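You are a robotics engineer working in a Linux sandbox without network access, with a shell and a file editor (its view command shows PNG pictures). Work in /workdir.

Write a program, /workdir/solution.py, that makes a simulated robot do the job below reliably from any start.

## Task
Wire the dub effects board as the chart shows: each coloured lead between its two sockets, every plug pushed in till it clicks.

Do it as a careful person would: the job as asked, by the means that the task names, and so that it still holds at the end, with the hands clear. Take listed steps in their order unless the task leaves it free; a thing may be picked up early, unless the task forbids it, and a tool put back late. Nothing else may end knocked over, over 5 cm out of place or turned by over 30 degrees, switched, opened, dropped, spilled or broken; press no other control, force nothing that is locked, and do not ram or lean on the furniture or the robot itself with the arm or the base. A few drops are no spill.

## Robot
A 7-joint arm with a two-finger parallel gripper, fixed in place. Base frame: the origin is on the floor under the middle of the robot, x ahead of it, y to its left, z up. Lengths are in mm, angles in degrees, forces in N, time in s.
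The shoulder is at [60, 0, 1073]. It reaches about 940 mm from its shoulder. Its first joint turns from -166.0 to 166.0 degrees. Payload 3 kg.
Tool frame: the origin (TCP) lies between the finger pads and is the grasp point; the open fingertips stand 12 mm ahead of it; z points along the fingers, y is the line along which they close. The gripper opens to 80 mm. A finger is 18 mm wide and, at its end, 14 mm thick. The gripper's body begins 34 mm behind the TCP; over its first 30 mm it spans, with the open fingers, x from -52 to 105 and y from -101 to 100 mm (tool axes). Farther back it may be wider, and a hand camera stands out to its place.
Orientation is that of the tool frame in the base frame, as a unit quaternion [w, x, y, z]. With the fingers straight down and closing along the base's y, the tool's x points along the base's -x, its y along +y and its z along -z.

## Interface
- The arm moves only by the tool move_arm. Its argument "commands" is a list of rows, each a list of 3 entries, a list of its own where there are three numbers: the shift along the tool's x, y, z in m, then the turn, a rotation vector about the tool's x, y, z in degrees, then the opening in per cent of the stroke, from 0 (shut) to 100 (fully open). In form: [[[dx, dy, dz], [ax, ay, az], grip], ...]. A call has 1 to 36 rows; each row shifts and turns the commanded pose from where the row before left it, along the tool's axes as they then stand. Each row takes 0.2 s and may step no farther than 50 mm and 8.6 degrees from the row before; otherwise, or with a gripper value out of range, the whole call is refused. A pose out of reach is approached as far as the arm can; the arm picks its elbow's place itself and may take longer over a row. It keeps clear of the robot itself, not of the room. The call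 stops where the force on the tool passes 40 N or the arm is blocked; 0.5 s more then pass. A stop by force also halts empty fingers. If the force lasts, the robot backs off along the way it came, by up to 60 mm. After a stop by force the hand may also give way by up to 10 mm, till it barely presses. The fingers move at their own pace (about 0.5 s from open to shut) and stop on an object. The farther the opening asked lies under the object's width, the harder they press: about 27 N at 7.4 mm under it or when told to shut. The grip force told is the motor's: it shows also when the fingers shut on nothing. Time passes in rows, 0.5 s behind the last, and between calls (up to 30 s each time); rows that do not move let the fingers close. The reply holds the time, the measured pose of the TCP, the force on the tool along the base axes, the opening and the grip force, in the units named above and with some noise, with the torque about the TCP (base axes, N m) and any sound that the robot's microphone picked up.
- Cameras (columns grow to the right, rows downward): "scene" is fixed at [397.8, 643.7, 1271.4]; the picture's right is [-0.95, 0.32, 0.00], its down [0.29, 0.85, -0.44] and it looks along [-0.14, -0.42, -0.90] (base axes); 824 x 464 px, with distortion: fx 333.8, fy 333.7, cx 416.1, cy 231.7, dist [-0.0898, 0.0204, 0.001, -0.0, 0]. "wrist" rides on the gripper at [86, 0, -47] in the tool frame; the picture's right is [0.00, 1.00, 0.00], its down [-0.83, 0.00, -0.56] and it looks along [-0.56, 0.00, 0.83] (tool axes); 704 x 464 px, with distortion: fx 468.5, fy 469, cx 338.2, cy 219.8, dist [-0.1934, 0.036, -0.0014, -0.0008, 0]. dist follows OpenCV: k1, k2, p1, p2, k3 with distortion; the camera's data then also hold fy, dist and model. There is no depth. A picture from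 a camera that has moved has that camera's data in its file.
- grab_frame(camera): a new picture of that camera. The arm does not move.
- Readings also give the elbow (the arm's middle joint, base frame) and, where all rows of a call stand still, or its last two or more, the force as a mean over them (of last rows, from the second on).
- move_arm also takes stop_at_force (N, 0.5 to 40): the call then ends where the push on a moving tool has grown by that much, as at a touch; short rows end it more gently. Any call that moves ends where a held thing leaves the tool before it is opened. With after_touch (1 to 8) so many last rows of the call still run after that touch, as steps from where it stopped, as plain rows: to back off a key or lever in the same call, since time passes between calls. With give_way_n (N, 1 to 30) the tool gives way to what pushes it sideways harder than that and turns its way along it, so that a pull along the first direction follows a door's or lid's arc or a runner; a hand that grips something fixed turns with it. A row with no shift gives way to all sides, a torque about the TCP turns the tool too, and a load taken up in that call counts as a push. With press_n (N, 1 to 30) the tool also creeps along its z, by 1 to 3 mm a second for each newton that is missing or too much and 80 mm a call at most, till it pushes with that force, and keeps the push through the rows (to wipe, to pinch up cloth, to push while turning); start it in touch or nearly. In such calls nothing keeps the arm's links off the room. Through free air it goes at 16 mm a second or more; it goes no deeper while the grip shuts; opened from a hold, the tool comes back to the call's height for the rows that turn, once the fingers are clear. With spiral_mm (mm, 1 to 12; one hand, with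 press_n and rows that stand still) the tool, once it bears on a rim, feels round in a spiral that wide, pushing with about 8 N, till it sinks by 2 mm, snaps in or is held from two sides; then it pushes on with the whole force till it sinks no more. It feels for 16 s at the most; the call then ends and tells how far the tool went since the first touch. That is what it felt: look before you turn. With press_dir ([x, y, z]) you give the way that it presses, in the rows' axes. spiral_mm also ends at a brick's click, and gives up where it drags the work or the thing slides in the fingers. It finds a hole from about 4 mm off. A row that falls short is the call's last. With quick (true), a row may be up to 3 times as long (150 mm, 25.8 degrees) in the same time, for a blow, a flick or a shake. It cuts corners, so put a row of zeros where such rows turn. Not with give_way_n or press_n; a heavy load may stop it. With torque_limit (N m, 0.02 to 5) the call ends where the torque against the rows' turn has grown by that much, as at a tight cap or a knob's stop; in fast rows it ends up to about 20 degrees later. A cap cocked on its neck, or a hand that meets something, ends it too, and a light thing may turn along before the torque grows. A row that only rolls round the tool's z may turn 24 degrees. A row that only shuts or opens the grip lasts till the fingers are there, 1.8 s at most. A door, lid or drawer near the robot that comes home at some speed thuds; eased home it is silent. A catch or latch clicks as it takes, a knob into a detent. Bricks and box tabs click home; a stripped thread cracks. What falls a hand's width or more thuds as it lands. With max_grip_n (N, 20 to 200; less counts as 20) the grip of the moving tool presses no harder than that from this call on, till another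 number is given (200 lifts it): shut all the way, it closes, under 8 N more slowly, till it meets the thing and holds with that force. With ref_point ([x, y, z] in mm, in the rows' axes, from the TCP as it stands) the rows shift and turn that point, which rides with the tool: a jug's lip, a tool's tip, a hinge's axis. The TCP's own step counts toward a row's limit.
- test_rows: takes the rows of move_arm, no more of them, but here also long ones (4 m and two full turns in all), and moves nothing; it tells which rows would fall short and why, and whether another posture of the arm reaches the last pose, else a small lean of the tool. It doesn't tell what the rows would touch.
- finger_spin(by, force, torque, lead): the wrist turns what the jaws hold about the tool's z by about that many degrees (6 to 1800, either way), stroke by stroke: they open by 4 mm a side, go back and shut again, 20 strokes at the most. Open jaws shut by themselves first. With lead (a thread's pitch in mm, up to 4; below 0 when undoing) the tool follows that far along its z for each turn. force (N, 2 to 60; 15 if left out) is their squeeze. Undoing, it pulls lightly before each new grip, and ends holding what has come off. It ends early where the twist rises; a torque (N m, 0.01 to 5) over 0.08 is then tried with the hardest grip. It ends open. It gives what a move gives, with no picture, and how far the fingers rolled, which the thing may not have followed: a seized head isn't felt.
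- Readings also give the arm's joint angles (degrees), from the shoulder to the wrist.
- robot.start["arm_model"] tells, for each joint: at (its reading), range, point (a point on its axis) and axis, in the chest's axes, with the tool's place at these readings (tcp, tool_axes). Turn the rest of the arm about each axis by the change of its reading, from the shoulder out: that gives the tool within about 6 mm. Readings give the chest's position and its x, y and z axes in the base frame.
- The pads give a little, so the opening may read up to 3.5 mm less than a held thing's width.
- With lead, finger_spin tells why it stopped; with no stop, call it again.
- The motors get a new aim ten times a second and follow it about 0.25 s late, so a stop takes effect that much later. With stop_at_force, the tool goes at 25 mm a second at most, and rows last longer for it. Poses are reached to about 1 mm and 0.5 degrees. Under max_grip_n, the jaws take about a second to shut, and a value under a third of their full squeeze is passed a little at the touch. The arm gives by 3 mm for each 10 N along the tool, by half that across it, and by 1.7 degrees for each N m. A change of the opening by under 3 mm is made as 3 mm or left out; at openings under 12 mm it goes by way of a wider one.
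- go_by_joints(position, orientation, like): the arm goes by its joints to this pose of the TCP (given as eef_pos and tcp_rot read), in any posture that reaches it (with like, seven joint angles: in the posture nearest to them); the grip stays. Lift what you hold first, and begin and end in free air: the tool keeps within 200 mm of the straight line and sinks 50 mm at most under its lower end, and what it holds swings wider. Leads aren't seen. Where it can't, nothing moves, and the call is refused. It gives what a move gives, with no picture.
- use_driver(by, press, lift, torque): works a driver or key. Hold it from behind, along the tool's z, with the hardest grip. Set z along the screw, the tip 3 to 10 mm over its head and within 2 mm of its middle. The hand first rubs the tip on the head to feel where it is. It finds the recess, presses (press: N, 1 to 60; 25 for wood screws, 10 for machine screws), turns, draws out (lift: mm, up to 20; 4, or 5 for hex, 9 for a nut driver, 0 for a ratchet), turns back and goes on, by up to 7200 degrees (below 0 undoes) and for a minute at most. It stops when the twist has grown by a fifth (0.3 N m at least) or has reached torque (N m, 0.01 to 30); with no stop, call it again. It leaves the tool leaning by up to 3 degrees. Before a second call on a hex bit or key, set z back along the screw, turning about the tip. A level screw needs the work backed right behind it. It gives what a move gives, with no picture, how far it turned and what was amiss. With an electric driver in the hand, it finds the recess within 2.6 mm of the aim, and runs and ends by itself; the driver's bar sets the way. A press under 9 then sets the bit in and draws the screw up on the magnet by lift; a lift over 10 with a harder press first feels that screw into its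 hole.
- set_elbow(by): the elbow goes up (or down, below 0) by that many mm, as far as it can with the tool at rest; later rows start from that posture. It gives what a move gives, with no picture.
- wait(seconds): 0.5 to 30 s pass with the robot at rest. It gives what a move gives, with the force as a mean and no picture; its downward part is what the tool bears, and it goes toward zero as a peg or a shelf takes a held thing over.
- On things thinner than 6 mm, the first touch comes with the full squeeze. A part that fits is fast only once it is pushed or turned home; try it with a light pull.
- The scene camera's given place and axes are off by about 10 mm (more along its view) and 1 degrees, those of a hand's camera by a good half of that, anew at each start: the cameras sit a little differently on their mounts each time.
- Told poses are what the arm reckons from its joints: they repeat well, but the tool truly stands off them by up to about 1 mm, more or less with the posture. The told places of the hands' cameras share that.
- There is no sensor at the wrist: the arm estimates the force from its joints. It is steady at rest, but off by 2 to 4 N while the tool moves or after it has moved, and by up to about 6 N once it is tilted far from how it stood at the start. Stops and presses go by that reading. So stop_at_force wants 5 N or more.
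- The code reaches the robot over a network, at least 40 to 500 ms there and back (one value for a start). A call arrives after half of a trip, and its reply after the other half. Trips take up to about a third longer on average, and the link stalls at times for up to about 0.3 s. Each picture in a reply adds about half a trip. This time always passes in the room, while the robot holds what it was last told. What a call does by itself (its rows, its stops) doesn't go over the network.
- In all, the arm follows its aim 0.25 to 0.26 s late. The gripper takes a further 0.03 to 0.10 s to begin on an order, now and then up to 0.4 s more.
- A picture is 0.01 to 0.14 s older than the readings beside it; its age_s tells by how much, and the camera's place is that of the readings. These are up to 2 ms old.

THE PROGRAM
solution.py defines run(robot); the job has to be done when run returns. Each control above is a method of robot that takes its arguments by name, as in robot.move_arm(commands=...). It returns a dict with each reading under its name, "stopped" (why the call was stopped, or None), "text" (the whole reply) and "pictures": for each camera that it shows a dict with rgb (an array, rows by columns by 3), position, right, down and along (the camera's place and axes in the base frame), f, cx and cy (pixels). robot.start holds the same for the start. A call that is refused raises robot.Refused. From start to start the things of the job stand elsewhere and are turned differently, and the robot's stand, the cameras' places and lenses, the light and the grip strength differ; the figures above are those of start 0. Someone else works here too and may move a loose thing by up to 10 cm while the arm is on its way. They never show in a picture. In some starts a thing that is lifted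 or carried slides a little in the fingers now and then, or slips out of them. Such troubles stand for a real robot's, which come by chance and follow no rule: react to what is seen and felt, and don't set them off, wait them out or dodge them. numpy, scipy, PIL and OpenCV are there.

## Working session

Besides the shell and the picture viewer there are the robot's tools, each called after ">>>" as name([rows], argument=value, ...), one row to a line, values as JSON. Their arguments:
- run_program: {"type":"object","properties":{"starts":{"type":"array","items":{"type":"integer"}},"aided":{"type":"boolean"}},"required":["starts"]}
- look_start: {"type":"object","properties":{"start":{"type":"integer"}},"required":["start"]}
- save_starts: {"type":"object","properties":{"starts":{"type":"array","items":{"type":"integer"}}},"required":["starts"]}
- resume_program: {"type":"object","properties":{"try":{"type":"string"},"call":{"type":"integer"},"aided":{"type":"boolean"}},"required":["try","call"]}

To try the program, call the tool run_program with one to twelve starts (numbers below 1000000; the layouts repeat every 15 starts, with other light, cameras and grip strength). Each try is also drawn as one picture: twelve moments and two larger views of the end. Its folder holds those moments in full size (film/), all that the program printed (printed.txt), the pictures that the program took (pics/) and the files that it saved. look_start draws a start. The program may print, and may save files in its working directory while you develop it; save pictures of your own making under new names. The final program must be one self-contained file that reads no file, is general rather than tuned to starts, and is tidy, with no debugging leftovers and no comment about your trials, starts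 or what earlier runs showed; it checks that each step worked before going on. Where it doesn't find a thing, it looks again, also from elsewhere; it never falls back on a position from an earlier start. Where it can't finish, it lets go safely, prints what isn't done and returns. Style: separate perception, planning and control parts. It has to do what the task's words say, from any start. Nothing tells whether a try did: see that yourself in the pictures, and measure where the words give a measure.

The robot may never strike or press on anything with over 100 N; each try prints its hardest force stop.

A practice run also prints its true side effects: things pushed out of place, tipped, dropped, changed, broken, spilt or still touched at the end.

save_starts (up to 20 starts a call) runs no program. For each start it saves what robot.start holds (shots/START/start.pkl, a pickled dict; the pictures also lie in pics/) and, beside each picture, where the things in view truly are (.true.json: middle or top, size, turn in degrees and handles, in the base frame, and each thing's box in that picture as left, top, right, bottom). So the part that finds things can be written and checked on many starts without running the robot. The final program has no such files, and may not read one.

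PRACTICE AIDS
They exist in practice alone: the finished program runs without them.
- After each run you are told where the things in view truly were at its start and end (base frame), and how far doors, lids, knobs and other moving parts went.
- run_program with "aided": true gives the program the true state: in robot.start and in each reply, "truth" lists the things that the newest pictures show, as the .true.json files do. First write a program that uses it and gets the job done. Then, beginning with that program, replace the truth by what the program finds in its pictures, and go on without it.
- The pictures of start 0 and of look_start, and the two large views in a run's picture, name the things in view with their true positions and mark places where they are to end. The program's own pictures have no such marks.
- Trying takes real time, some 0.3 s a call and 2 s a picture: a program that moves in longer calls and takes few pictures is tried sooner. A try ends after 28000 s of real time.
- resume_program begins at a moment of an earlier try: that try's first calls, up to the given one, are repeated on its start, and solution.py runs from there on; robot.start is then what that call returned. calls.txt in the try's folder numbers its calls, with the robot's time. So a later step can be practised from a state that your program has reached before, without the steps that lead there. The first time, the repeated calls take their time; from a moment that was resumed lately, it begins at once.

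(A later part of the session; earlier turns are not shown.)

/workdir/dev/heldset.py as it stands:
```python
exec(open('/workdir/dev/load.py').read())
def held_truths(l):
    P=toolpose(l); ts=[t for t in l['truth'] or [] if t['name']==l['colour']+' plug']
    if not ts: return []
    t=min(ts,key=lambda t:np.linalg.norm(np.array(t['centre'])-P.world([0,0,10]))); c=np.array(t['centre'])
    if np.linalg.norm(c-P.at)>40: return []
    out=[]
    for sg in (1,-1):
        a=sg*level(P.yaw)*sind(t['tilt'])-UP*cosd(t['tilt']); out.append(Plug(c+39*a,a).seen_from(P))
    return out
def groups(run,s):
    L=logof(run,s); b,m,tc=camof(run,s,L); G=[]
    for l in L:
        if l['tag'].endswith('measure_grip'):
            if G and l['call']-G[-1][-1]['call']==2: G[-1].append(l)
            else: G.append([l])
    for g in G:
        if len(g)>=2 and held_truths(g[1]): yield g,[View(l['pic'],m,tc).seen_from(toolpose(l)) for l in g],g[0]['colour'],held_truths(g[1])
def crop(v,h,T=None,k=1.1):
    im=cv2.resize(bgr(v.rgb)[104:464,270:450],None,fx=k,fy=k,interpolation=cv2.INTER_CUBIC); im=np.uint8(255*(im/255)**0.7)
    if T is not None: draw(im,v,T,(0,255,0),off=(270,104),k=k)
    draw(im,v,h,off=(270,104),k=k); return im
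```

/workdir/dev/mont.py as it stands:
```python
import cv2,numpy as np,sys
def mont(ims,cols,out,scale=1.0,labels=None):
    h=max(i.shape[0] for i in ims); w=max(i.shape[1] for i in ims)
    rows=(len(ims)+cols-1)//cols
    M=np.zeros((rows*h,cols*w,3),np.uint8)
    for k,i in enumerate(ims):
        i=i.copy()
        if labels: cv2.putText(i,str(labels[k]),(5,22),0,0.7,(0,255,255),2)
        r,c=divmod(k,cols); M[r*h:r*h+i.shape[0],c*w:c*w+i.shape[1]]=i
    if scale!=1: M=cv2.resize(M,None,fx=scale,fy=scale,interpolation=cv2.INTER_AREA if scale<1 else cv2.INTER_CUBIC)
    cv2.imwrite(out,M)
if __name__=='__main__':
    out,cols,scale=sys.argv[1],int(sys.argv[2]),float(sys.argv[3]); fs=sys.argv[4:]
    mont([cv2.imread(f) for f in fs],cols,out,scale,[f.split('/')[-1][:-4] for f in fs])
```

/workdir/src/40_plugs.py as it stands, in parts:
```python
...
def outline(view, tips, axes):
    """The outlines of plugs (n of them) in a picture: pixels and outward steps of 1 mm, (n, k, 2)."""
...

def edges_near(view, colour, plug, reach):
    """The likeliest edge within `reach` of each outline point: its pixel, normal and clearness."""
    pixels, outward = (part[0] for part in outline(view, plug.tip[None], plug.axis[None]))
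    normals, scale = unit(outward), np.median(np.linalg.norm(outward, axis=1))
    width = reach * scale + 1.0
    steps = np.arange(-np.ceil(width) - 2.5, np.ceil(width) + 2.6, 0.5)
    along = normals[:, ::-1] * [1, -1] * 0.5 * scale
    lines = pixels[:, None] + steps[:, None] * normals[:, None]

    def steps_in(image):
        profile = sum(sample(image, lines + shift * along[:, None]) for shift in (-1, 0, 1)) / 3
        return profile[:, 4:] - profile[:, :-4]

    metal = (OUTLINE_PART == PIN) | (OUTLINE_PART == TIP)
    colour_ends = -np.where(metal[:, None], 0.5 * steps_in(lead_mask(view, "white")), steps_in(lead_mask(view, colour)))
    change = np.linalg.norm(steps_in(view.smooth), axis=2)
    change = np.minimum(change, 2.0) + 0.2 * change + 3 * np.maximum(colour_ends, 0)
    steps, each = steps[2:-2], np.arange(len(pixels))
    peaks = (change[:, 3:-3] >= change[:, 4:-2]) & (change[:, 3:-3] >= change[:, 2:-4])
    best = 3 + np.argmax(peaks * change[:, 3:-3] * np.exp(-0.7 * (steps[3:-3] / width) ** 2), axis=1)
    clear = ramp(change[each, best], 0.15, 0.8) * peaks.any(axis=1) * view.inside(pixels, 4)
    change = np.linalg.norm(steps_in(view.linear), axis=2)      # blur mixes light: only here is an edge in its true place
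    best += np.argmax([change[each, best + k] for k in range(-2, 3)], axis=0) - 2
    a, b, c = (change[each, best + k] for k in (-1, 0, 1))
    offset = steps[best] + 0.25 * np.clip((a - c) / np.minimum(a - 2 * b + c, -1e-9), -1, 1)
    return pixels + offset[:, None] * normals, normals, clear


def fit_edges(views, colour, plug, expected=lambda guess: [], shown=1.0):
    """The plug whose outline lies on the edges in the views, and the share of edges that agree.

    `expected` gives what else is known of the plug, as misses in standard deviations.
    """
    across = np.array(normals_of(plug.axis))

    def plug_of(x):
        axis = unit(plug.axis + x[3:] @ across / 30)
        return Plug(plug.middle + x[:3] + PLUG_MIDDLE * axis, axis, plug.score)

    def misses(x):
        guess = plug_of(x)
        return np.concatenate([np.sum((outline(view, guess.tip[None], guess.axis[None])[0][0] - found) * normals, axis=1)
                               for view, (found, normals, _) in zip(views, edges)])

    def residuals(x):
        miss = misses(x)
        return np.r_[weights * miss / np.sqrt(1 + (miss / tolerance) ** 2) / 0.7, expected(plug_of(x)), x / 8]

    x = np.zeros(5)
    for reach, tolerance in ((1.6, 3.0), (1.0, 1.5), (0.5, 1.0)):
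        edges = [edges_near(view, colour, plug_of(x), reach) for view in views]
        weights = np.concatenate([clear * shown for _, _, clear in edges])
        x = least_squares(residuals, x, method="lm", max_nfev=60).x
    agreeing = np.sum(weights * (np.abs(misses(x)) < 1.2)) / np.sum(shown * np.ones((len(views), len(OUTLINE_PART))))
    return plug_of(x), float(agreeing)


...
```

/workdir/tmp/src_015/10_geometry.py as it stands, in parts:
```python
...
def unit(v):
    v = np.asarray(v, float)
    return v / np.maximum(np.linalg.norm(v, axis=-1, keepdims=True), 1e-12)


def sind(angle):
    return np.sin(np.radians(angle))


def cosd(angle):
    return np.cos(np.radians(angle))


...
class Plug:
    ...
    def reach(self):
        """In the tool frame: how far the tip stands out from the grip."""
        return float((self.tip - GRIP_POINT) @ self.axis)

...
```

```bash
cd /workdir && python3 - <<'E'
def sub(p,old,new,n=1):
    s=open(p).read(); assert s.count(old)>=1,(p,old); open(p,'w').write(s.replace(old,new))
# ---- edge bias as a nuisance
sub('src/40_plugs.py','''    `expected` gives what else is known of the plug, as misses in standard deviations.
    """''','''    `expected` gives what else is known of the plug, as misses in standard deviations. Blur makes all
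    of the outline a little too wide or too narrow; that is fitted too.
    """''')
sub('src/40_plugs.py','unit(plug.axis + x[3:] @ across / 30)','unit(plug.axis + x[3:5] @ across / 30)')
sub('src/40_plugs.py','''        return np.concatenate([np.sum((outline(view, guess.tip[None], guess.axis[None])[0][0] - found) * normals, axis=1)
                               for view, (found, normals, _) in zip(views, edges)])''','''        return x[5] + np.concatenate([np.sum((outline(view, guess.tip[None], guess.axis[None])[0][0] - found) * normals, axis=1)
                                      for view, (found, normals, _) in zip(views, edges)])''')
sub('src/40_plugs.py','expected(plug_of(x)), x / 8]','expected(plug_of(x)), x[:5] / 8, x[5] / BLUR]')
sub('src/40_plugs.py','x = np.zeros(5)','x = np.zeros(6)')
sub('src/40_plugs.py','def edges_near','BLUR = 0.5\n\n\ndef edges_near')
E
for B in 0.001 0.3 0.6; do echo B $B; OMP_NUM_THREADS=1 python3 tmp/t33.py "[(15,s) for s in range(2,10)]" "BLUR=$B" | cut -c1-400; done
```

```text
B 0.001
2.0 0 11 bad 4.0 [-1.17 -0.33 -0.66  0.05  1.18] [ 8.03  0.87  7.19 23.37  0.19] 0.6499062729037706
2.0 1 15 bad 0.0 [-0.01 -0.07 -0.72  0.59  1.32] [0.77 0.5  0.62 0.42 0.11] 1.1143298631753538
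3.0 0 10 bad 3.0 [-0.33  0.07  1.38 -0.64  1.21] [0.56 0.41 1.77 2.47 0.08] 1.0472082206462856
3.0 1 16 bad 2.0 [-0.35 -0.06  1.64  0.91  1.36] [1.42 0.3  0.94 1.17 0.07] 1.1942898275279328
4.0 0 11 bad 2.0 [-0.29 -0.17  0.59 -0.3   1.18] [0.98 0.49 2.09 2.81 0.11] 1.0237257341234747
4.0 1 15 bad 0.0 [-0.42  0.2   0.7   0.34  1.31] [0.79 0.47 0.93 0.74 0.13] 1.0983622345918749
5.0 0 10 bad 1.0 [-0.44  0.17  0.67 -2.04  1.22] [0.89 0.43 1.96 1.82 0.09] 1.0425385231339517
5.0 1 15 bad 0.0 [-0.36  0.33  0.07  0.38  1.36] [0.67 0.44 0.49 1.09 0.1 ] 1.1609267236266911
6.0 0 11 bad 2.0 [-1.18  0.05  0.5  -0.78  1.18] [0.52 0.62 1.71 2.84 0.11] 1.034437403176494
6.0 1 17 bad 1.0 [-0.26 -0.06  0.69  0.61  1.36] [1.44 0.43 0.72 0.96 0.14] 0.8627828904040699
7.0 0 11 bad 2.0 [-1.39  0.02  0.8  -0.87  1.21] [0.48 0.38 1.91 3.28 0.09] 1.062587261105323
7.0 1 21 bad 4.0 [-0.99  0.11  1.23  0.48  1.37] [2.49 0.39 2.46 1.05 0.08] 1.113212558603949
8.0 0 10 bad 0.0 [-0.63  0.32  0.61 -0.47  1.16] [0.6  0.51 0.67 1.3  0.13] 0.8356431888068487
8.0 1 16 bad 1.0 [-0.61 -0.2   0.61  0.55  1.31] [0.86 0.77 0.77 0.8  0.1 ] 1.110976441702301
9.0 0 10 bad 1.0 [-0.72  0.52 -0.58  0.77  1.22] [3.11 0.47 7.33 6.89 0.22] 0.523376316070802
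9.0 1 14 bad 2.0 [ 0.43  0.58 -0.57  0.43  1.38] [2.01 0.38 1.16 1.5  0.16] 0.8255326836741272
['2:83 -2/77 e-28.8 0.65', '2:253 94/89 e-0.3 1.24', '2:391 92/86 e0.4 1.15', '2:482 93/87 e-0.8 1.03', '3:39 0/4 e-4.7 1.25', '3:123 95/90 e1.2 1.05', '3:215 95/90 e-0.3 1.18', '3:263 86/82 e-0.8 1.27', '3:363 2/1 e-3.5 1.35', '4:223 68/74 e-3.0 1.20', '4:363 96/90 e-1.4 1.03', '5:78 70/77 e-2.8 1.11', '6:92 89/82 e-1.9 1.04', '6:161 94/90 e-1.2 1.10', '6:175 3/6 e-4.9 1.16', '7:218 93/90 e-2.1 1
B 0.3
2.0 0 11 bad 4.0 [-0.74 -0.28 -1.12  0.47  1.19] [0.53 0.96 1.67 2.81 0.17] 0.7156377657642538
2.0 1 15 bad 0.0 [ 0.03 -0.07 -0.97  0.45  1.32] [0.72 0.51 0.62 0.45 0.11] 1.1270958929111665
3.0 0 10 bad 2.0 [-0.25  0.07  1.39 -0.69  1.22] [0.44 0.47 1.69 2.52 0.08] 1.0211823854545539
3.0 1 16 bad 1.0 [ 0.35 -0.08  1.55  0.77  1.37] [1.19 0.3  1.04 0.48 0.07] 1.196333863013139
4.0 0 11 bad 3.0 [-0.4  -0.12  0.57 -0.33  1.19] [1.01 0.5  2.22 3.   0.11] 1.0304690992409777
4.0 1 15 bad 0.0 [-0.05  0.13  0.54  0.37  1.3 ] [0.76 0.47 0.78 0.66 0.13] 1.0885471158538573
5.0 0 10 bad 1.0 [-0.33  0.17  0.92 -2.05  1.22] [0.7  0.43 1.53 1.37 0.09] 1.055336677275907
5.0 1 15 bad 0.0 [ 0.05  0.31 -0.    0.53  1.35] [0.52 0.45 0.51 0.58 0.1 ] 1.1369335466646977
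6.0 0 11 bad 1.0 [-1.11  0.05  0.27 -0.15  1.18] [0.52 0.67 1.42 1.96 0.1 ] 1.0347910041102626
6.0 1 17 bad 3.0 [ 0.3  -0.16  0.28  0.51  1.41] [1.64 0.43 1.03 1.02 0.14] 0.9451817040225503
7.0 0 11 bad 4.0 [-0.98  0.05  0.99 -0.97  1.21] [0.51 0.4  1.73 2.52 0.09] 1.082698576253677
7.0 1 21 bad 3.0 [-0.3   0.14  0.77  0.37  1.36] [2.46 0.39 2.37 0.97 0.09] 1.111164015490915
8.0 0 10 bad 1.0 [-0.69  0.3   0.48 -0.41  1.17] [0.99 0.51 2.24 2.87 0.11] 0.9534373656014171
8.0 1 16 bad 2.0 [-0.43 -0.17  0.61  0.44  1.32] [0.94 0.76 0.89 0.77 0.11] 1.1021961851165567
9.0 0 10 bad 2.0 [-0.53  0.67 -0.16 -0.09  1.22] [2.23 0.5  9.49 6.36 0.22] 0.5183070123209845
9.0 1 14 bad 2.0 [ 0.86  0.58 -1.09  0.28  1.4 ] [2.22 0.36 1.43 1.42 0.15] 0.847685994415583
['2:83 84/77 e-0.3 0.72', '2:253 94/89 e-0.3 1.25', '2:391 92/86 e0.1 1.15', '2:482 93/87 e-0.7 1.03', '3:123 95/90 e0.1 1.12', '3:363 2/1 e-3.7 1.35', '3:397 95/89 e-0.4 1.02', '4:223 69/74 e-2.6 1.20', '4:363 96/90 e-1.1 1.03', '4:413 62/65 e-2.9 1.08', '5:78 73/77 e-2.1 1.09', '6:161 95/90 e-1.1 1.10', '6:168 3/2 e-2.0 1.47', '6:175 3/6 e-4.8 1.15', '6:612 4/2 e-3.1 1.44', '7:81 84/81 e-1.0 1.2
B 0.6
2.0 0 11 bad 3.0 [-0.53 -0.42 -1.04  0.29  1.18] [0.55 0.94 1.68 2.77 0.17] 0.7111252817281968
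2.0 1 15 bad 0.0 [ 0.54 -0.06 -1.12  0.45  1.32] [0.67 0.5  0.62 0.54 0.11] 1.1272136137140134
3.0 0 10 bad 3.0 [-0.12  0.06  1.26 -0.59  1.21] [0.51 0.44 1.91 2.86 0.08] 1.0234695795418678
3.0 1 16 bad 1.0 [-0.04 -0.09  1.61  0.84  1.37] [1.2  0.31 1.02 0.52 0.07] 1.1938988840916618
4.0 0 11 bad 2.0 [-0.48 -0.07  0.91 -0.78  1.2 ] [0.81 0.49 2.14 2.68 0.11] 1.025021470596617
4.0 1 15 bad 0.0 [0.15 0.24 0.41 0.2  1.3 ] [0.76 0.48 0.86 0.68 0.13] 1.078949790250126
5.0 0 10 bad 0.0 [-0.28  0.28  1.19 -2.18  1.21] [0.7  0.42 1.44 1.36 0.1 ] 1.0478174500831223
5.0 1 15 bad 0.0 [0.03 0.31 0.01 0.51 1.35] [0.53 0.48 0.54 0.58 0.09] 1.200432918232748
6.0 0 11 bad 2.0 [-0.75  0.04 -0.01 -0.39  1.19] [0.66 0.64 1.46 2.54 0.11] 1.0136762482916424
6.0 1 17 bad 3.0 [ 0.84 -0.09  0.17  0.58  1.42] [1.38 0.44 1.13 0.97 0.14] 0.9266621872762973
7.0 0 11 bad 3.0 [-0.58  0.09 -0.17 -0.14  1.22] [0.54 0.41 2.42 3.5  0.08] 1.0842119785160635
7.0 1 21 bad 4.0 [-0.63  0.09  0.85  0.43  1.37] [2.54 0.41 2.49 1.05 0.08] 1.1631298685266676
8.0 0 10 bad 3.0 [-0.56  0.33  0.55 -0.47  1.15] [0.59 0.54 2.05 2.79 0.12] 0.9480733743555545
8.0 1 16 bad 2.0 [-0.5  -0.13  0.53  0.55  1.31] [1.09 0.74 1.01 0.74 0.1 ] 1.1238148108238268
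9.0 0 10 bad 2.0 [-0.41  0.68 -0.83  0.89  1.21] [2.57 0.52 9.7  6.44 0.21] 0.5450940556542985
9.0 1 14 bad 1.0 [ 0.83  0.57 -1.01  0.28  1.4 ] [2.39 0.36 1.55 1.38 0.15] 0.8459314224609259
['2:83 84/77 e-0.2 0.71', '2:391 92/86 e-0.1 1.16', '2:482 93/87 e-0.5 1.02', '3:123 95/90 e0.7 1.10', '3:215 95/90 e-0.0 1.18', '3:363 2/1 e-3.7 1.35', '3:397 95/89 e-0.2 1.02', '4:223 70/74 e-2.0 1.20', '4:363 97/90 e-0.6 1.03', '6:92 88/82 e-2.5 1.01', '6:161 95/90 e-1.1 1.10', '6:168 3/2 e-2.0 1.48', '6:328 4/5 e-1.5 1.27', '6:612 4/2 e-3.5 1.44', '7:81 85/81 e-0.5 1.15', '7:174 77/81 e-1.5 1.
```

```bash
cd /workdir && cat > tmp/t45.py <<'E'
exec(open('/workdir/dev/load.py').read())
import re
R=[]
for d in sorted(glob.glob('runs/01[45]_*')):
    prev=None; sw=False
    for l in open(d+'/notes.txt'):
        m=re.search(r'held_plug sw(\S+) reach(\S+) grip\((\S+),(\S+)\).*T:sw(\S+) reach(\S+) grip\((\S+),(\S+)\)',l)
        if 'swing_upright t' in l: sw=True
        if m:
            x=np.array(m.groups(),float); off=lambda s,gx,gz:gx*cosd(s)-(gz-5.7)*sind(s)
            cur=(x[0],x[1],off(x[0],x[2],x[3]),x[4],x[5],off(x[4],x[6],x[7]))
            if sw and prev and abs(cur[3])<15 and prev[3]>40: R.append(prev+cur)
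            prev=cur; sw=False
R=np.array(R); print(len(R))
for name,X in (('true',R[:,3:6]),('est',R[:,:3])):
    A=np.c_[np.ones(len(R)),X[:,0]-90,X[:,1]-52,X[:,2]]
    for k,n in ((9,'swing'),(10,'reach'),(11,'offset')):
        c=np.linalg.lstsq(A,R[:,k],rcond=None)[0]; print(name,n,c,np.std(A@c-R[:,k]))
print('now',np.mean(R[:,1]+1-R[:,10]),np.std(R[:,1]+1-R[:,10]),np.mean(R[:,2]-6.5*sind(R[:,0])-R[:,11]),np.std(R[:,2]-6.5*sind(R[:,0])-R[:,11]))
print('measured',np.mean(R[:,6:9]-R[:,9:],0),np.std(R[:,6:9]-R[:,9:],0)); print('picked',np.mean(R[:,:3]-R[:,3:6],0),np.std(R[:,:3]-R[:,3:6],0))
o=np.argsort(R[:,5]); print(np.round(R[o][::4][:,[3,4,5,9,10,11]],1))
E
python3 tmp/t45.py
```

```text
117
true swing [ 4.96  0.02 -0.84 -0.12] 1.3274660220274284
true reach [53.63 -0.03  0.9  -1.29] 1.23297141764171
true offset [-6.54 -0.03  0.2   0.83] 0.9830901371596865
est swing [ 4.24  0.02 -0.85 -0.04] 1.4645265634440794
est reach [53.37 -0.01  1.03 -1.04] 1.6916104414929254
est offset [-5.75 -0.03  0.16  0.64] 1.3034924055521568
now 0.7376068376068374 2.4002751443324692 -0.3559251292249188 1.411491496826661
measured [ 0.32  0.48 -0.72] [1.25 1.19 1.08]
picked [-0.04 -0.68 -0.51] [2.58 0.81 1.14]
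[[90.  55.4 -2.9  1.  65.1 -9.9]
 [90.  52.4 -0.6  5.  52.9 -7.1]
 [90.  53.1 -0.2  3.  56.2 -6.9]
 [90.  53.2  0.1  3.  55.4 -7.4]
 [90.  53.6  0.3  5.  54.1 -5.3]
 [90.  52.7  0.4  3.  57.8 -9.1]
 [90.  52.8  0.5  5.  52.8 -4.8]
 [89.  50.8  0.6  7.  51.7 -5.8]
 [90.  54.1  0.6  2.  55.  -5.3]
 [90.  52.   0.8  7.  52.7 -6.2]
 [90.  52.3  0.9  4.  50.8 -4.3]
 [90.  54.7  1.   5.  53.5 -3.9]
 [91.  53.7  1.1  4.  51.9 -4.5]
 [90.  55.9  1.2  2.  56.1 -4. ]
 [90.  53.   1.3  6.  51.9 -4.9]
 [90.  52.2  1.4  4.  51.8 -5.6]
 [90.  52.5  1.4  4.  54.3 -6. ]
 [86.  52.8  1.4  4.  52.9 -5.8]
 [90.  52.   1.6  4.  51.3 -4.7]
 [91.  51.9  1.8  6.  50.9 -4.9]
 [85.  49.6  1.9  5.  48.9 -4.8]
 [86.  54.5  2.   2.  53.7 -4.8]
 [90.  52.8  2.2  5.  50.9 -3.6]
 [86.  52.3  2.5  8.  50.7 -5.9]
 [82.  51.7  3.1  4.  49.5 -3. ]
 [81.  51.2  3.4  6.  48.8 -3.2]
 [81.  52.2  4.3  4.  48.8 -2.5]
 [68.  51.3  4.8  4.  46.4 -2.1]
 [81.  52.1  5.   4.  49.3 -4.1]
 [79.  52.7  6.4  2.  45.9  0.2]]
```

```bash
cd /workdir && ls src dev && cat src/00_head.py src/10_geometry.py src/20_view.py src/30_board.py src/35_chart.py
```

```text
dev:
base.py
build.sh
cam.py
e1.py
e2.py
e3.py
e4.py
e5.py
e6.py
e7.py
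exp_push.py
heldset.py
load.py
mont.py
notes.sh
proto.py
rec.py
show.py
trace.py

src:
00_head.py
10_geometry.py
20_view.py
30_board.py
35_chart.py
40_plugs.py
50_sockets.py
60_plan.py
70_arm.py
80_hand.py
90_job.py
"""Wire a dub effects board with five patch leads, as its chart shows.

The plugs lie flat and the sockets face up, and the hand is too bulky to make that quarter turn
with one fixed grip. So each plug is taken from above, swung upright between the finger pads by
easing its tip against the side of a pedal or of the mixer, and then pushed home till it clicks.

Parts: shapes, geometry, perception, planning, control, and the job that ties them together.
Lengths are in mm, angles in degrees, forces in N.
"""
from contextlib import suppress
from copy import copy
from dataclasses import dataclass
from itertools import product

import cv2
import numpy as np
from scipy.optimize import least_squares
from scipy.spatial.distance import cdist
from scipy.spatial.transform import Rotation

# ------------------------------------------------------------------------------------- shapes

COLOURS = ("red", "yellow", "green", "white", "blue")

# The board in its own frame: u runs along the pedals' sockets from SAMPLER to ECHO, v from the
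# pedals to the mixer, and heights count from the common top of the pedals and the mixer.
SOCKETS = {
    "SAMPLER IN": (-158, 0), "SAMPLER OUT": (-118, 0), "FILTER IN": (-66, 0), "FILTER OUT": (-26, 0),
    "SIREN GATE": (26, 0), "SIREN OUT": (66, 0), "ECHO IN": (118, 0), "ECHO OUT": (158, 0),
    "CH 1": (-112, 80), "CH 2": (-56, 80), "CH 3": (0, 80), "SEND": (56, 80), "RETURN": (112, 80),
}
DIALS = [(u, 118) for u in (-112, -56, 0, 56, 112)]
PEDAL_U = (-138, -46, 46, 138)
PEDAL_HALF_WIDTH, PEDAL_FRONT, PEDAL_BACK = 39, -97, 19
MIXER_HALF_WIDTH, MIXER_FRONT, MIXER_BACK = 148, 43, 153
PLATE_HALF_WIDTH, PLATE_FRONT, PLATE_BACK, PLATE_TOP = 194, -110, 178, -30
SWITCH_V, SWITCH_RADIUS, SWITCH_HEIGHT = -68, 8, 14
TABLE_TOP = -40
USUAL_TOP_HEIGHT = 770      # where the search for the board begins; the height is then measured
CHART_HALF_WIDTH, CHART_FOOT, CHART_SLOPE = 330, 185, 1.4       # the chart's stand, behind the mixer

# A plug, as radius over the distance from its tip: pin, barrel, boot.
PIN_LENGTH, PIN_RADIUS = 30.0, 3.17
BARREL_RADIUS, BOOT_RADIUS = 7.5, 4.5
PLUG_MIDDLE = 46.0
CORD_RADIUS = 2.4

# The robot: the hand camera's nominal place and line of sight, and the hand, in the tool frame.
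CAMERA_AT = np.array([86.0, 0.0, -47.0])
CAMERA_LOOKS = np.array([-0.562, 0.0, 0.827])
GRIP_POINT = np.array([0.0, 0.0, 5.7])      # where a plug's axis crosses the pads
FINGER_HALF_WIDTH, FINGER_THICKNESS, FINGER_END = 9.0, 14.0, 12.0
HAND_FACES = ((-31, 31, 101, -34), (-52, -28, 20, -38), (74, 105, 14, -38))     # x from, x to, half y, z
RELEASE_OPENING = 24.0
SHOULDER_AT = np.array([60.0, 0.0, 1073.0])
WRIST_MIDDLE, WRIST_PLAY = -45.0, 152.0
AXIAL_GIVE, SIDE_GIVE = 0.4, 0.25       # how far the arm yields to a newton

UP = np.array([0.0, 0.0, 1.0])


# ----------------------------------------------------------------------------------- geometry

def unit(v):
    v = np.asarray(v, float)
    return v / np.maximum(np.linalg.norm(v, axis=-1, keepdims=True), 1e-12)


def sind(angle):
    return np.sin(np.radians(angle))


def cosd(angle):
    return np.cos(np.radians(angle))


def wrap(angle):
    return (angle + 180.0) % 360.0 - 180.0


def heading(v):
    return float(np.degrees(np.arctan2(v[1], v[0])))


def level(yaw):
    """The level unit vector with this heading."""
    return np.array([cosd(yaw), sind(yaw), 0.0])


def angle_between(a, b):
    return float(np.degrees(np.arccos(np.clip(unit(a) @ unit(b), -1, 1))))


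def turn(axis, angle):
    return Rotation.from_rotvec(unit(axis) * np.radians(angle)).as_matrix()


def tool_axes(yaw, lean=0.0):
    """Fingers down, camera side towards `yaw`; a positive lean lowers the camera side."""
    x = level(yaw)
    return np.column_stack([x, np.cross(-UP, x), -UP]) @ turn([0, 1, 0], -lean)


def normals_of(axis):
    """Two unit vectors at right angles to `axis` and to each other."""
    first = unit(np.cross(axis, UP if abs(axis[2]) < 0.9 else [1.0, 0.0, 0.0]))
    return first, np.cross(axis, first)


@dataclass
class Pose:
    """A place and axes (as columns) in the base frame."""
    at: np.ndarray
    axes: np.ndarray

    def world(self, points):
        return np.asarray(points, float) @ self.axes.T + self.at

    def local(self, points):
        return (np.asarray(points, float) - self.at) @ self.axes

    def shifted(self, by):
        return Pose(self.at + by, self.axes)

    def turned(self, axis, angle, about):
        spin = turn(axis, angle)
        return Pose(about + spin @ (self.at - about), spin @ self.axes)

    def raised_to(self, z):
        return self.shifted(UP * max(0.0, z - self.at[2]))

    @property
    def yaw(self):
        return heading(np.cross(self.axes[:, 1], -UP))

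    @property
    def lean(self):
        return float(np.degrees(np.arcsin(-self.axes[2, 0])))


class Board(Pose):
    def __init__(self, origin, yaw):
        super().__init__(np.asarray(origin, float), turn(UP, yaw))

    @property
    def yaw(self):
        return heading(self.axes[:, 0])

    def inward(self, side):
        """The heading from the board's left (-1) or right (1) side to its middle."""
        return self.yaw + 90.0 * (1 + side)

    def point(self, u, v, height=0.0):
        return self.world([u, v, height])

    def socket(self, name):
        return self.point(*SOCKETS[name])

    @property
    def table_z(self):
        return self.at[2] + TABLE_TOP


@dataclass
class Plug:
    """A plug's tip, and its axis, which points from the cord to the tip."""
    tip: np.ndarray
    axis: np.ndarray
    score: float = 0.0

    def at(self, s):
        """The point(s) on the axis `s` behind the tip."""
        return self.tip - np.multiply.outer(s, self.axis)

    @property
    def middle(self):
        return self.at(PLUG_MIDDLE)

    @property
    def swing(self):
        """In the tool frame: how far the plug points to the camera's side from straight ahead."""
        return heading(self.axis[[2, 0]])

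    @property
    def reach(self):
        """In the tool frame: how far the tip stands out from the grip."""
        return float((self.tip - GRIP_POINT) @ self.axis)

    @property
    def offset(self):
        """In the tool frame: how far the axis passes from the pads' middle, towards the camera."""
        return float(np.cross(self.axis, self.tip - GRIP_POINT)[1])

    def seen_from(self, pose):
        return Plug(pose.local(self.tip), self.axis @ pose.axes, self.score)


def held_as(swing, reach, offset):
    """A plug in the tool frame; arrays of the three measures give arrays of tips and axes."""
    axis = np.stack([sind(swing), np.zeros_like(swing), cosd(swing)], -1)
    return Plug(GRIP_POINT + (reach * axis.T).T + (offset * axis[..., ::-1].T).T * [1, 0, -1], axis)


# ---------------------------------------------------------------------- perception: pictures

class View:
    """One picture with its camera.

    `mount` corrects the told place by a shift and a turn (rad); `table` is the table's colour.
    """

    def __init__(self, picture, mount=np.zeros(6), table=None):
        self.table = table
        self.rgb = np.asarray(picture["rgb"])
        left, _, right = np.linalg.svd(np.column_stack([picture[k] for k in ("right", "down", "along")]))
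        self.told = Pose(np.array(picture["position"], float), left @ right)
        self.focal = np.array([picture["f"], picture.get("fy", picture["f"])], float)
        self.centre = np.array([picture["cx"], picture["cy"]], float)
        self.dist = np.array(picture.get("dist", np.zeros(5)), float)
        self.smooth = np.sqrt(cv2.GaussianBlur(self.rgb.astype(np.float32), (0, 0), 0.7) + 4)
        self.linear = cv2.GaussianBlur((self.rgb.astype(np.float32) / 255) ** 2.2, (0, 0), 0.7)
        self.masks = {}
        self.remount(mount)

    def remount(self, mount):
        self.at = self.told.world(mount[:3])
        self.axes = self.told.axes @ Rotation.from_rotvec(mount[3:]).as_matrix()
        return self

    def seen_from(self, pose):
        """The same picture with its camera placed in another frame."""
        view = copy(self)
        view.at, view.axes = pose.local(self.at), pose.axes.T @ self.axes
        return view

    def pixels(self, points):
        """Where points show in the picture; those far outside the field land far outside it."""
        local = (np.asarray(points, float) - self.at) @ self.axes
        depth = np.maximum(local[..., 2], 1e-3)
        x, y = local[..., 0] / depth, local[..., 1] / depth
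        k1, k2, p1, p2, k3 = self.dist
        r2 = np.minimum(x * x + y * y, 3.0)
        gain = 1 + r2 * (k1 + r2 * (k2 + r2 * k3))
        bent = np.stack([x * gain + 2 * p1 * x * y + p2 * (r2 + 2 * x * x),
                         y * gain + 2 * p2 * x * y + p1 * (r2 + 2 * y * y)], -1)
        return np.clip(bent * self.focal + self.centre, -9000, 9000)

    def rays(self, pixels):
        matrix = np.array([[self.focal[0], 0, self.centre[0]], [0, self.focal[1], self.centre[1]], [0, 0, 1]])
        flat = np.asarray(pixels, float).reshape(-1, 2)
        if len(flat):
            flat = cv2.undistortPointsIter(flat[:, None], matrix, self.dist, None, None, (3, 30, 1e-8))[:, 0]
        return unit(np.column_stack([flat, np.ones(len(flat))]) @ self.axes.T)

    def on_level(self, pixels, z):
        rays = self.rays(pixels)
        return self.at + rays * ((z - self.at[2]) / np.minimum(rays[:, 2], -1e-3))[:, None]

    def inside(self, pixels, margin=0):
        height, width = self.rgb.shape[:2]
        return ((pixels[..., 0] >= margin) & (pixels[..., 0] <= width - 1 - margin)
                & (pixels[..., 1] >= margin) & (pixels[..., 1] <= height - 1 - margin))

    def unwarp(self, image, points):
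        """The image's values at a grid of points in space."""
        return sample(image, self.pixels(points))


def sample(image, pixels, outside=0.0):
    """Interpolated values of an image at an array of pixels of any shape."""
    flat = np.asarray(pixels, np.float32).reshape(-1, 2)
    count = len(flat)
    flat = np.pad(flat, ((0, 1024 - count % 1024), (0, 0))).reshape(-1, 1024, 2)
    values = cv2.remap(image, flat, None, cv2.INTER_LINEAR, borderValue=(outside,) * 4)
    return values.reshape((-1,) + image.shape[2:])[:count].reshape(pixels.shape[:-1] + image.shape[2:])


def grid(frame, us, vs, height=0.0):
    """Points of a frame's plane: rows follow `vs`, columns `us`."""
    u, v = np.meshgrid(us, vs)
    return frame.world(np.stack([u, v, np.full_like(u, height, float)], -1))


def ramp(value, low, high):
    return np.clip((value - low) / (high - low), 0.0, 1.0).astype(np.float32)


def hue_sat_value(rgb):
    hsv = cv2.cvtColor(np.asarray(rgb, np.float32) / 255, cv2.COLOR_RGB2HSV)
    return hsv[..., 0], hsv[..., 1], hsv[..., 2]


def near_hue(hue, middle, full, none):
    return ramp(np.abs(wrap(hue - middle)), none, full)


def tint_of(rgb):
    """How blue and how green colours are, whatever their brightness."""
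    red, green, blue = np.moveaxis(np.log(np.asarray(rgb, np.float32) + 2), -1, 0)
    return np.stack([blue - red, green - (red + blue) / 2], -1)


# --------------------------------------------------------------------- perception: the board

def pedal_colours(rgb):
    """How orange, purple and teal each pixel is: the FILTER, SIREN and ECHO pedals."""
    hue, sat, value = hue_sat_value(cv2.GaussianBlur(rgb, (0, 0), 0.8))
    lit = ramp(value, 0.04, 0.10)
    return np.dstack([near_hue(hue, 28, 12, 20) * ramp(sat, 0.55, 0.70) * lit,
                      near_hue(hue, 272, 25, 40) * ramp(sat, 0.20, 0.35) * lit,
                      near_hue(hue, 172, 25, 40) * ramp(sat, 0.30, 0.45) * lit])


def spot_board(view, z, near=None):
    """The board's rough pose from its three coloured pedals, and how well they fit (up to 1)."""
    cell, span = (5.0, 900.0) if near is None else (2.0, 320.0)
    middle = np.array([0.0, 0.0, z]) if near is None else np.array([near.at[0], near.at[1], z])
    yaws = np.arange(0, 360, 4.0) if near is None else near.yaw + np.arange(-12, 12.1, 1.0)
    steps = np.arange(-span, span + 1, cell)
    plan = view.unwarp(pedal_colours(view.rgb), grid(Board(middle, 0.0), steps, steps))
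    pivot = (len(steps) - 1) / 2
    size = (round(2 * PEDAL_HALF_WIDTH / cell) | 1, round((PEDAL_BACK - PEDAL_FRONT) / cell) | 1)
    pitch = round((PEDAL_U[2] - PEDAL_U[1]) / cell)
    best = (None, -1.0)
    for yaw in yaws:
        turned = cv2.warpAffine(plan, cv2.getRotationMatrix2D((pivot, pivot), yaw, 1.0), plan.shape[:2])
        cover = cv2.blur(turned, size)
        fit = (np.roll(cover[..., 0], pitch, 1) + cover[..., 1] + np.roll(cover[..., 2], -pitch, 1)) / 3
        row, column = np.unravel_index(np.argmax(fit), fit.shape)
        if fit[row, column] > best[1]:
            origin = Board(middle, yaw).point(steps[column] - PEDAL_U[2], steps[row] - (PEDAL_BACK + PEDAL_FRONT) / 2)
            best = (Board(origin, yaw), float(fit[row, column]))
    return best


MARK_CELL = 0.4
NUT_HEIGHT = 0.6
MARKS = np.array([(u, v, NUT_HEIGHT) for u, v in SOCKETS.values()] + [(u, v, 0.0) for u, v in DIALS])


def mark_patterns():
    """Pattern and mask of a socket (a dark hole in a nut) and of a dial (a light ring)."""
    patterns = []
    for outer, inner, shade in ((5.4, 0.0, lambda r: ramp(r, 2.9, 3.9)),
                                (11.5, 6.8, lambda r: np.exp(-((r - 9.1) / 0.8) ** 2) + 0.3 * ramp(r, 9, 10))):
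        steps = np.arange(-np.ceil(outer / MARK_CELL), np.ceil(outer / MARK_CELL) + 1) * MARK_CELL
        radius = np.hypot(*np.meshgrid(steps, steps))
        patterns.append((shade(radius).astype(np.float32), ((radius <= outer) & (radius >= inner)).astype(np.float32)))
    return patterns


def peak_of(surface):
    """The highest point of a surface to a fraction of a cell: (column, row), or None at its rim."""
    row, column = np.unravel_index(np.argmax(surface), surface.shape)
    if not (0 < row < surface.shape[0] - 1 and 0 < column < surface.shape[1] - 1):
        return None
    return np.array([index + 0.5 * (a - c) / min(a - 2 * b + c, -1e-6) for index, (a, b, c) in
                     ((column, surface[row, column - 1:column + 2]), (row, surface[row - 1:row + 2, column]))])


def find_marks(view, board, common, single):
    """{mark: pixel} of the sockets and dials, `common` off as a whole and `single` off each."""
    grey = cv2.cvtColor(view.rgb, cv2.COLOR_RGB2GRAY).astype(np.float32)
    reach, patterns, matches = round((common + single) / MARK_CELL), mark_patterns(), []
    for index, (u, v, height) in enumerate(MARKS):
        pattern, mask = patterns[index >= len(SOCKETS)]
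        half = reach + len(pattern) // 2
        steps = np.arange(-half, half + 1) * MARK_CELL
        patch = view.unwarp(grey, grid(board, u + steps, v + steps, height))
        match = np.nan_to_num(cv2.matchTemplate(patch, pattern, cv2.TM_CCOEFF_NORMED, mask=mask), posinf=0, neginf=0)
        matches.append(np.where(np.abs(match) > 1, 0, match))
    near = round(single / MARK_CELL)
    window = np.ones((near | 1, near | 1), np.uint8)
    votes = sum(cv2.dilate(np.maximum(match, 0) ** 4, window) for match in matches)
    votes = cv2.GaussianBlur(votes, (0, 0), near / 3)[near:2 * reach + 1 - near, near:2 * reach + 1 - near]
    row, column = np.unravel_index(np.argmax(votes), votes.shape)
    found = {}
    for index, match in enumerate(matches):
        part = match[row:row + 2 * near + 1, column:column + 2 * near + 1]
        peak = peak_of(part)
        if peak is not None and part.max() > 0.75:
            offset = (peak + [column, row] - reach) * MARK_CELL
            pixel = view.pixels(board.world(MARKS[index] + [*offset, 0]))
            if view.inside(pixel, 15):
                found[index] = pixel
    return found


def calibrate(views, board):
    """The board's pose and the camera's true mount, fitted to the marks in several views.

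    Also returns the number of views in which enough marks agree with the fit.
    """
    fit = np.r_[np.zeros(6), board.at, board.yaw]
    spread = np.array([8, 8, 8, 0.015, 0.015, 0.015])
    good_views = 0
    for common, single in ((22, 5), (6, 2.5), (0.8, 1.6)):
        seen = [(view, find_marks(view.remount(fit[:6]), Board(fit[6:9], fit[9]), common, single)) for view in views]
        seen = [(view, MARKS[list(marks)], np.array(list(marks.values()))) for view, marks in seen if len(marks) >= 4]
        if not seen:
            return board, np.zeros(6), 0

        def misses(x):
            return [view.remount(x[:6]).pixels(Board(x[6:9], x[9]).world(marks)) - pixels for view, marks, pixels in seen]

        def residuals(x):
            return np.r_[np.concatenate(misses(x)).ravel(), 0.5 * x[:6] / spread]

        for scale in (common / 2, 0.6):
            fit = least_squares(residuals, fit, loss="soft_l1" if scale > 1 else "cauchy", f_scale=scale,
                                x_scale=np.r_[spread, 8, 8, 8, 1]).x
        good_views = sum(np.sum(np.linalg.norm(miss, axis=1) < 2.0) >= 5 for miss in misses(fit))
    for view in views:
        view.remount(fit[:6])
    return Board(fit[6:9], fit[9]), fit[:6], int(good_views)


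def table_colour(views, board):
    """The colour in which the camera shows the table: the commonest one beside the board."""
    beside = PLATE_HALF_WIDTH + np.arange(15, 120, 8.0)
    points = grid(board, np.r_[-beside, beside], np.arange(-60, 160, 8.0), TABLE_TOP)
    colours = np.concatenate([view.unwarp(cv2.blur(view.rgb, (5, 5)), points)[view.inside(view.pixels(points), 4)] for view in views])
    alike = cdist(tint_of(colours), tint_of(colours)) < 0.025
    return colours[alike[np.argmax(alike @ colours[:, 1].astype(float))]].mean(axis=0)


# --------------------------------------------------------------------- perception: the chart

LEAD_HUES = {"red": (4, 10, 16), "yellow": (52, 9, 16), "green": (131, 14, 24), "blue": (220, 12, 20)}


def diagram_pixels(view, places):
    """Where places (u, v) show in the chart's plan of the board; None if the plan isn't in view."""
    blobs = []
    for mask in np.moveaxis(pedal_colours(view.rgb), 2, 0):
        solid = cv2.morphologyEx(np.uint8(mask > 0.5), cv2.MORPH_OPEN, np.ones((3, 3), np.uint8))
        rims = cv2.findContours(solid, cv2.RETR_EXTERNAL, cv2.CHAIN_APPROX_NONE)[0]
        rim = max(rims, key=cv2.contourArea, default=None)
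        if rim is None or cv2.contourArea(rim) < 800:
            return None
        rays = view.rays(rim[:, 0]) @ view.axes
        blobs.append(rays[:, :2] / rays[:, 2:])
    along = unit(blobs[2].mean(0) - blobs[0].mean(0))
    across = np.array([along[1], -along[0]])
    plan, seen = [], []
    for u, blob in zip(PEDAL_U[1:], blobs):
        for side in (-1, 1):
            for end, v in ((-1, PEDAL_FRONT), (1, PEDAL_BACK)):
                plan.append((u + side * (PEDAL_HALF_WIDTH - 2), v - 2 * end))
                seen.append(blob[np.argmax(blob @ (side * along + end * across))])
    mapping = cv2.findHomography(np.array(plan, float), np.array(seen))[0]
    if mapping is None:
        return None
    rays = np.column_stack([places, np.ones(len(places))]) @ mapping.T
    return view.pixels(view.at + (rays / rays[:, 2:]) @ view.axes.T)


def read_chart(view):
    """{colour: its two sockets} from the dots in the chart's plan; None unless it reads clearly."""
    pixels = diagram_pixels(view, np.array(list(SOCKETS.values()), float))
    if pixels is None or not view.inside(pixels, 10).all():
        return None
    dots = sample(cv2.medianBlur(view.rgb, 5), pixels)
    hue, sat, value = (part[0] for part in hue_sat_value(dots[None]))
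    lit = value > 0.45 * value.max()
    marked = {colour: lit & (sat > 0.4) & (np.abs(wrap(hue - middle)) < widest)
              for colour, (middle, _, widest) in LEAD_HUES.items()}
    marked["white"] = lit & (sat < 0.3) & (value > 0.75 * value.max())
    wiring = {colour: [name for name, on in zip(SOCKETS, marked[colour]) if on] for colour in COLOURS}
    return wiring if all(len(pair) == 2 for pair in wiring.values()) else None
```

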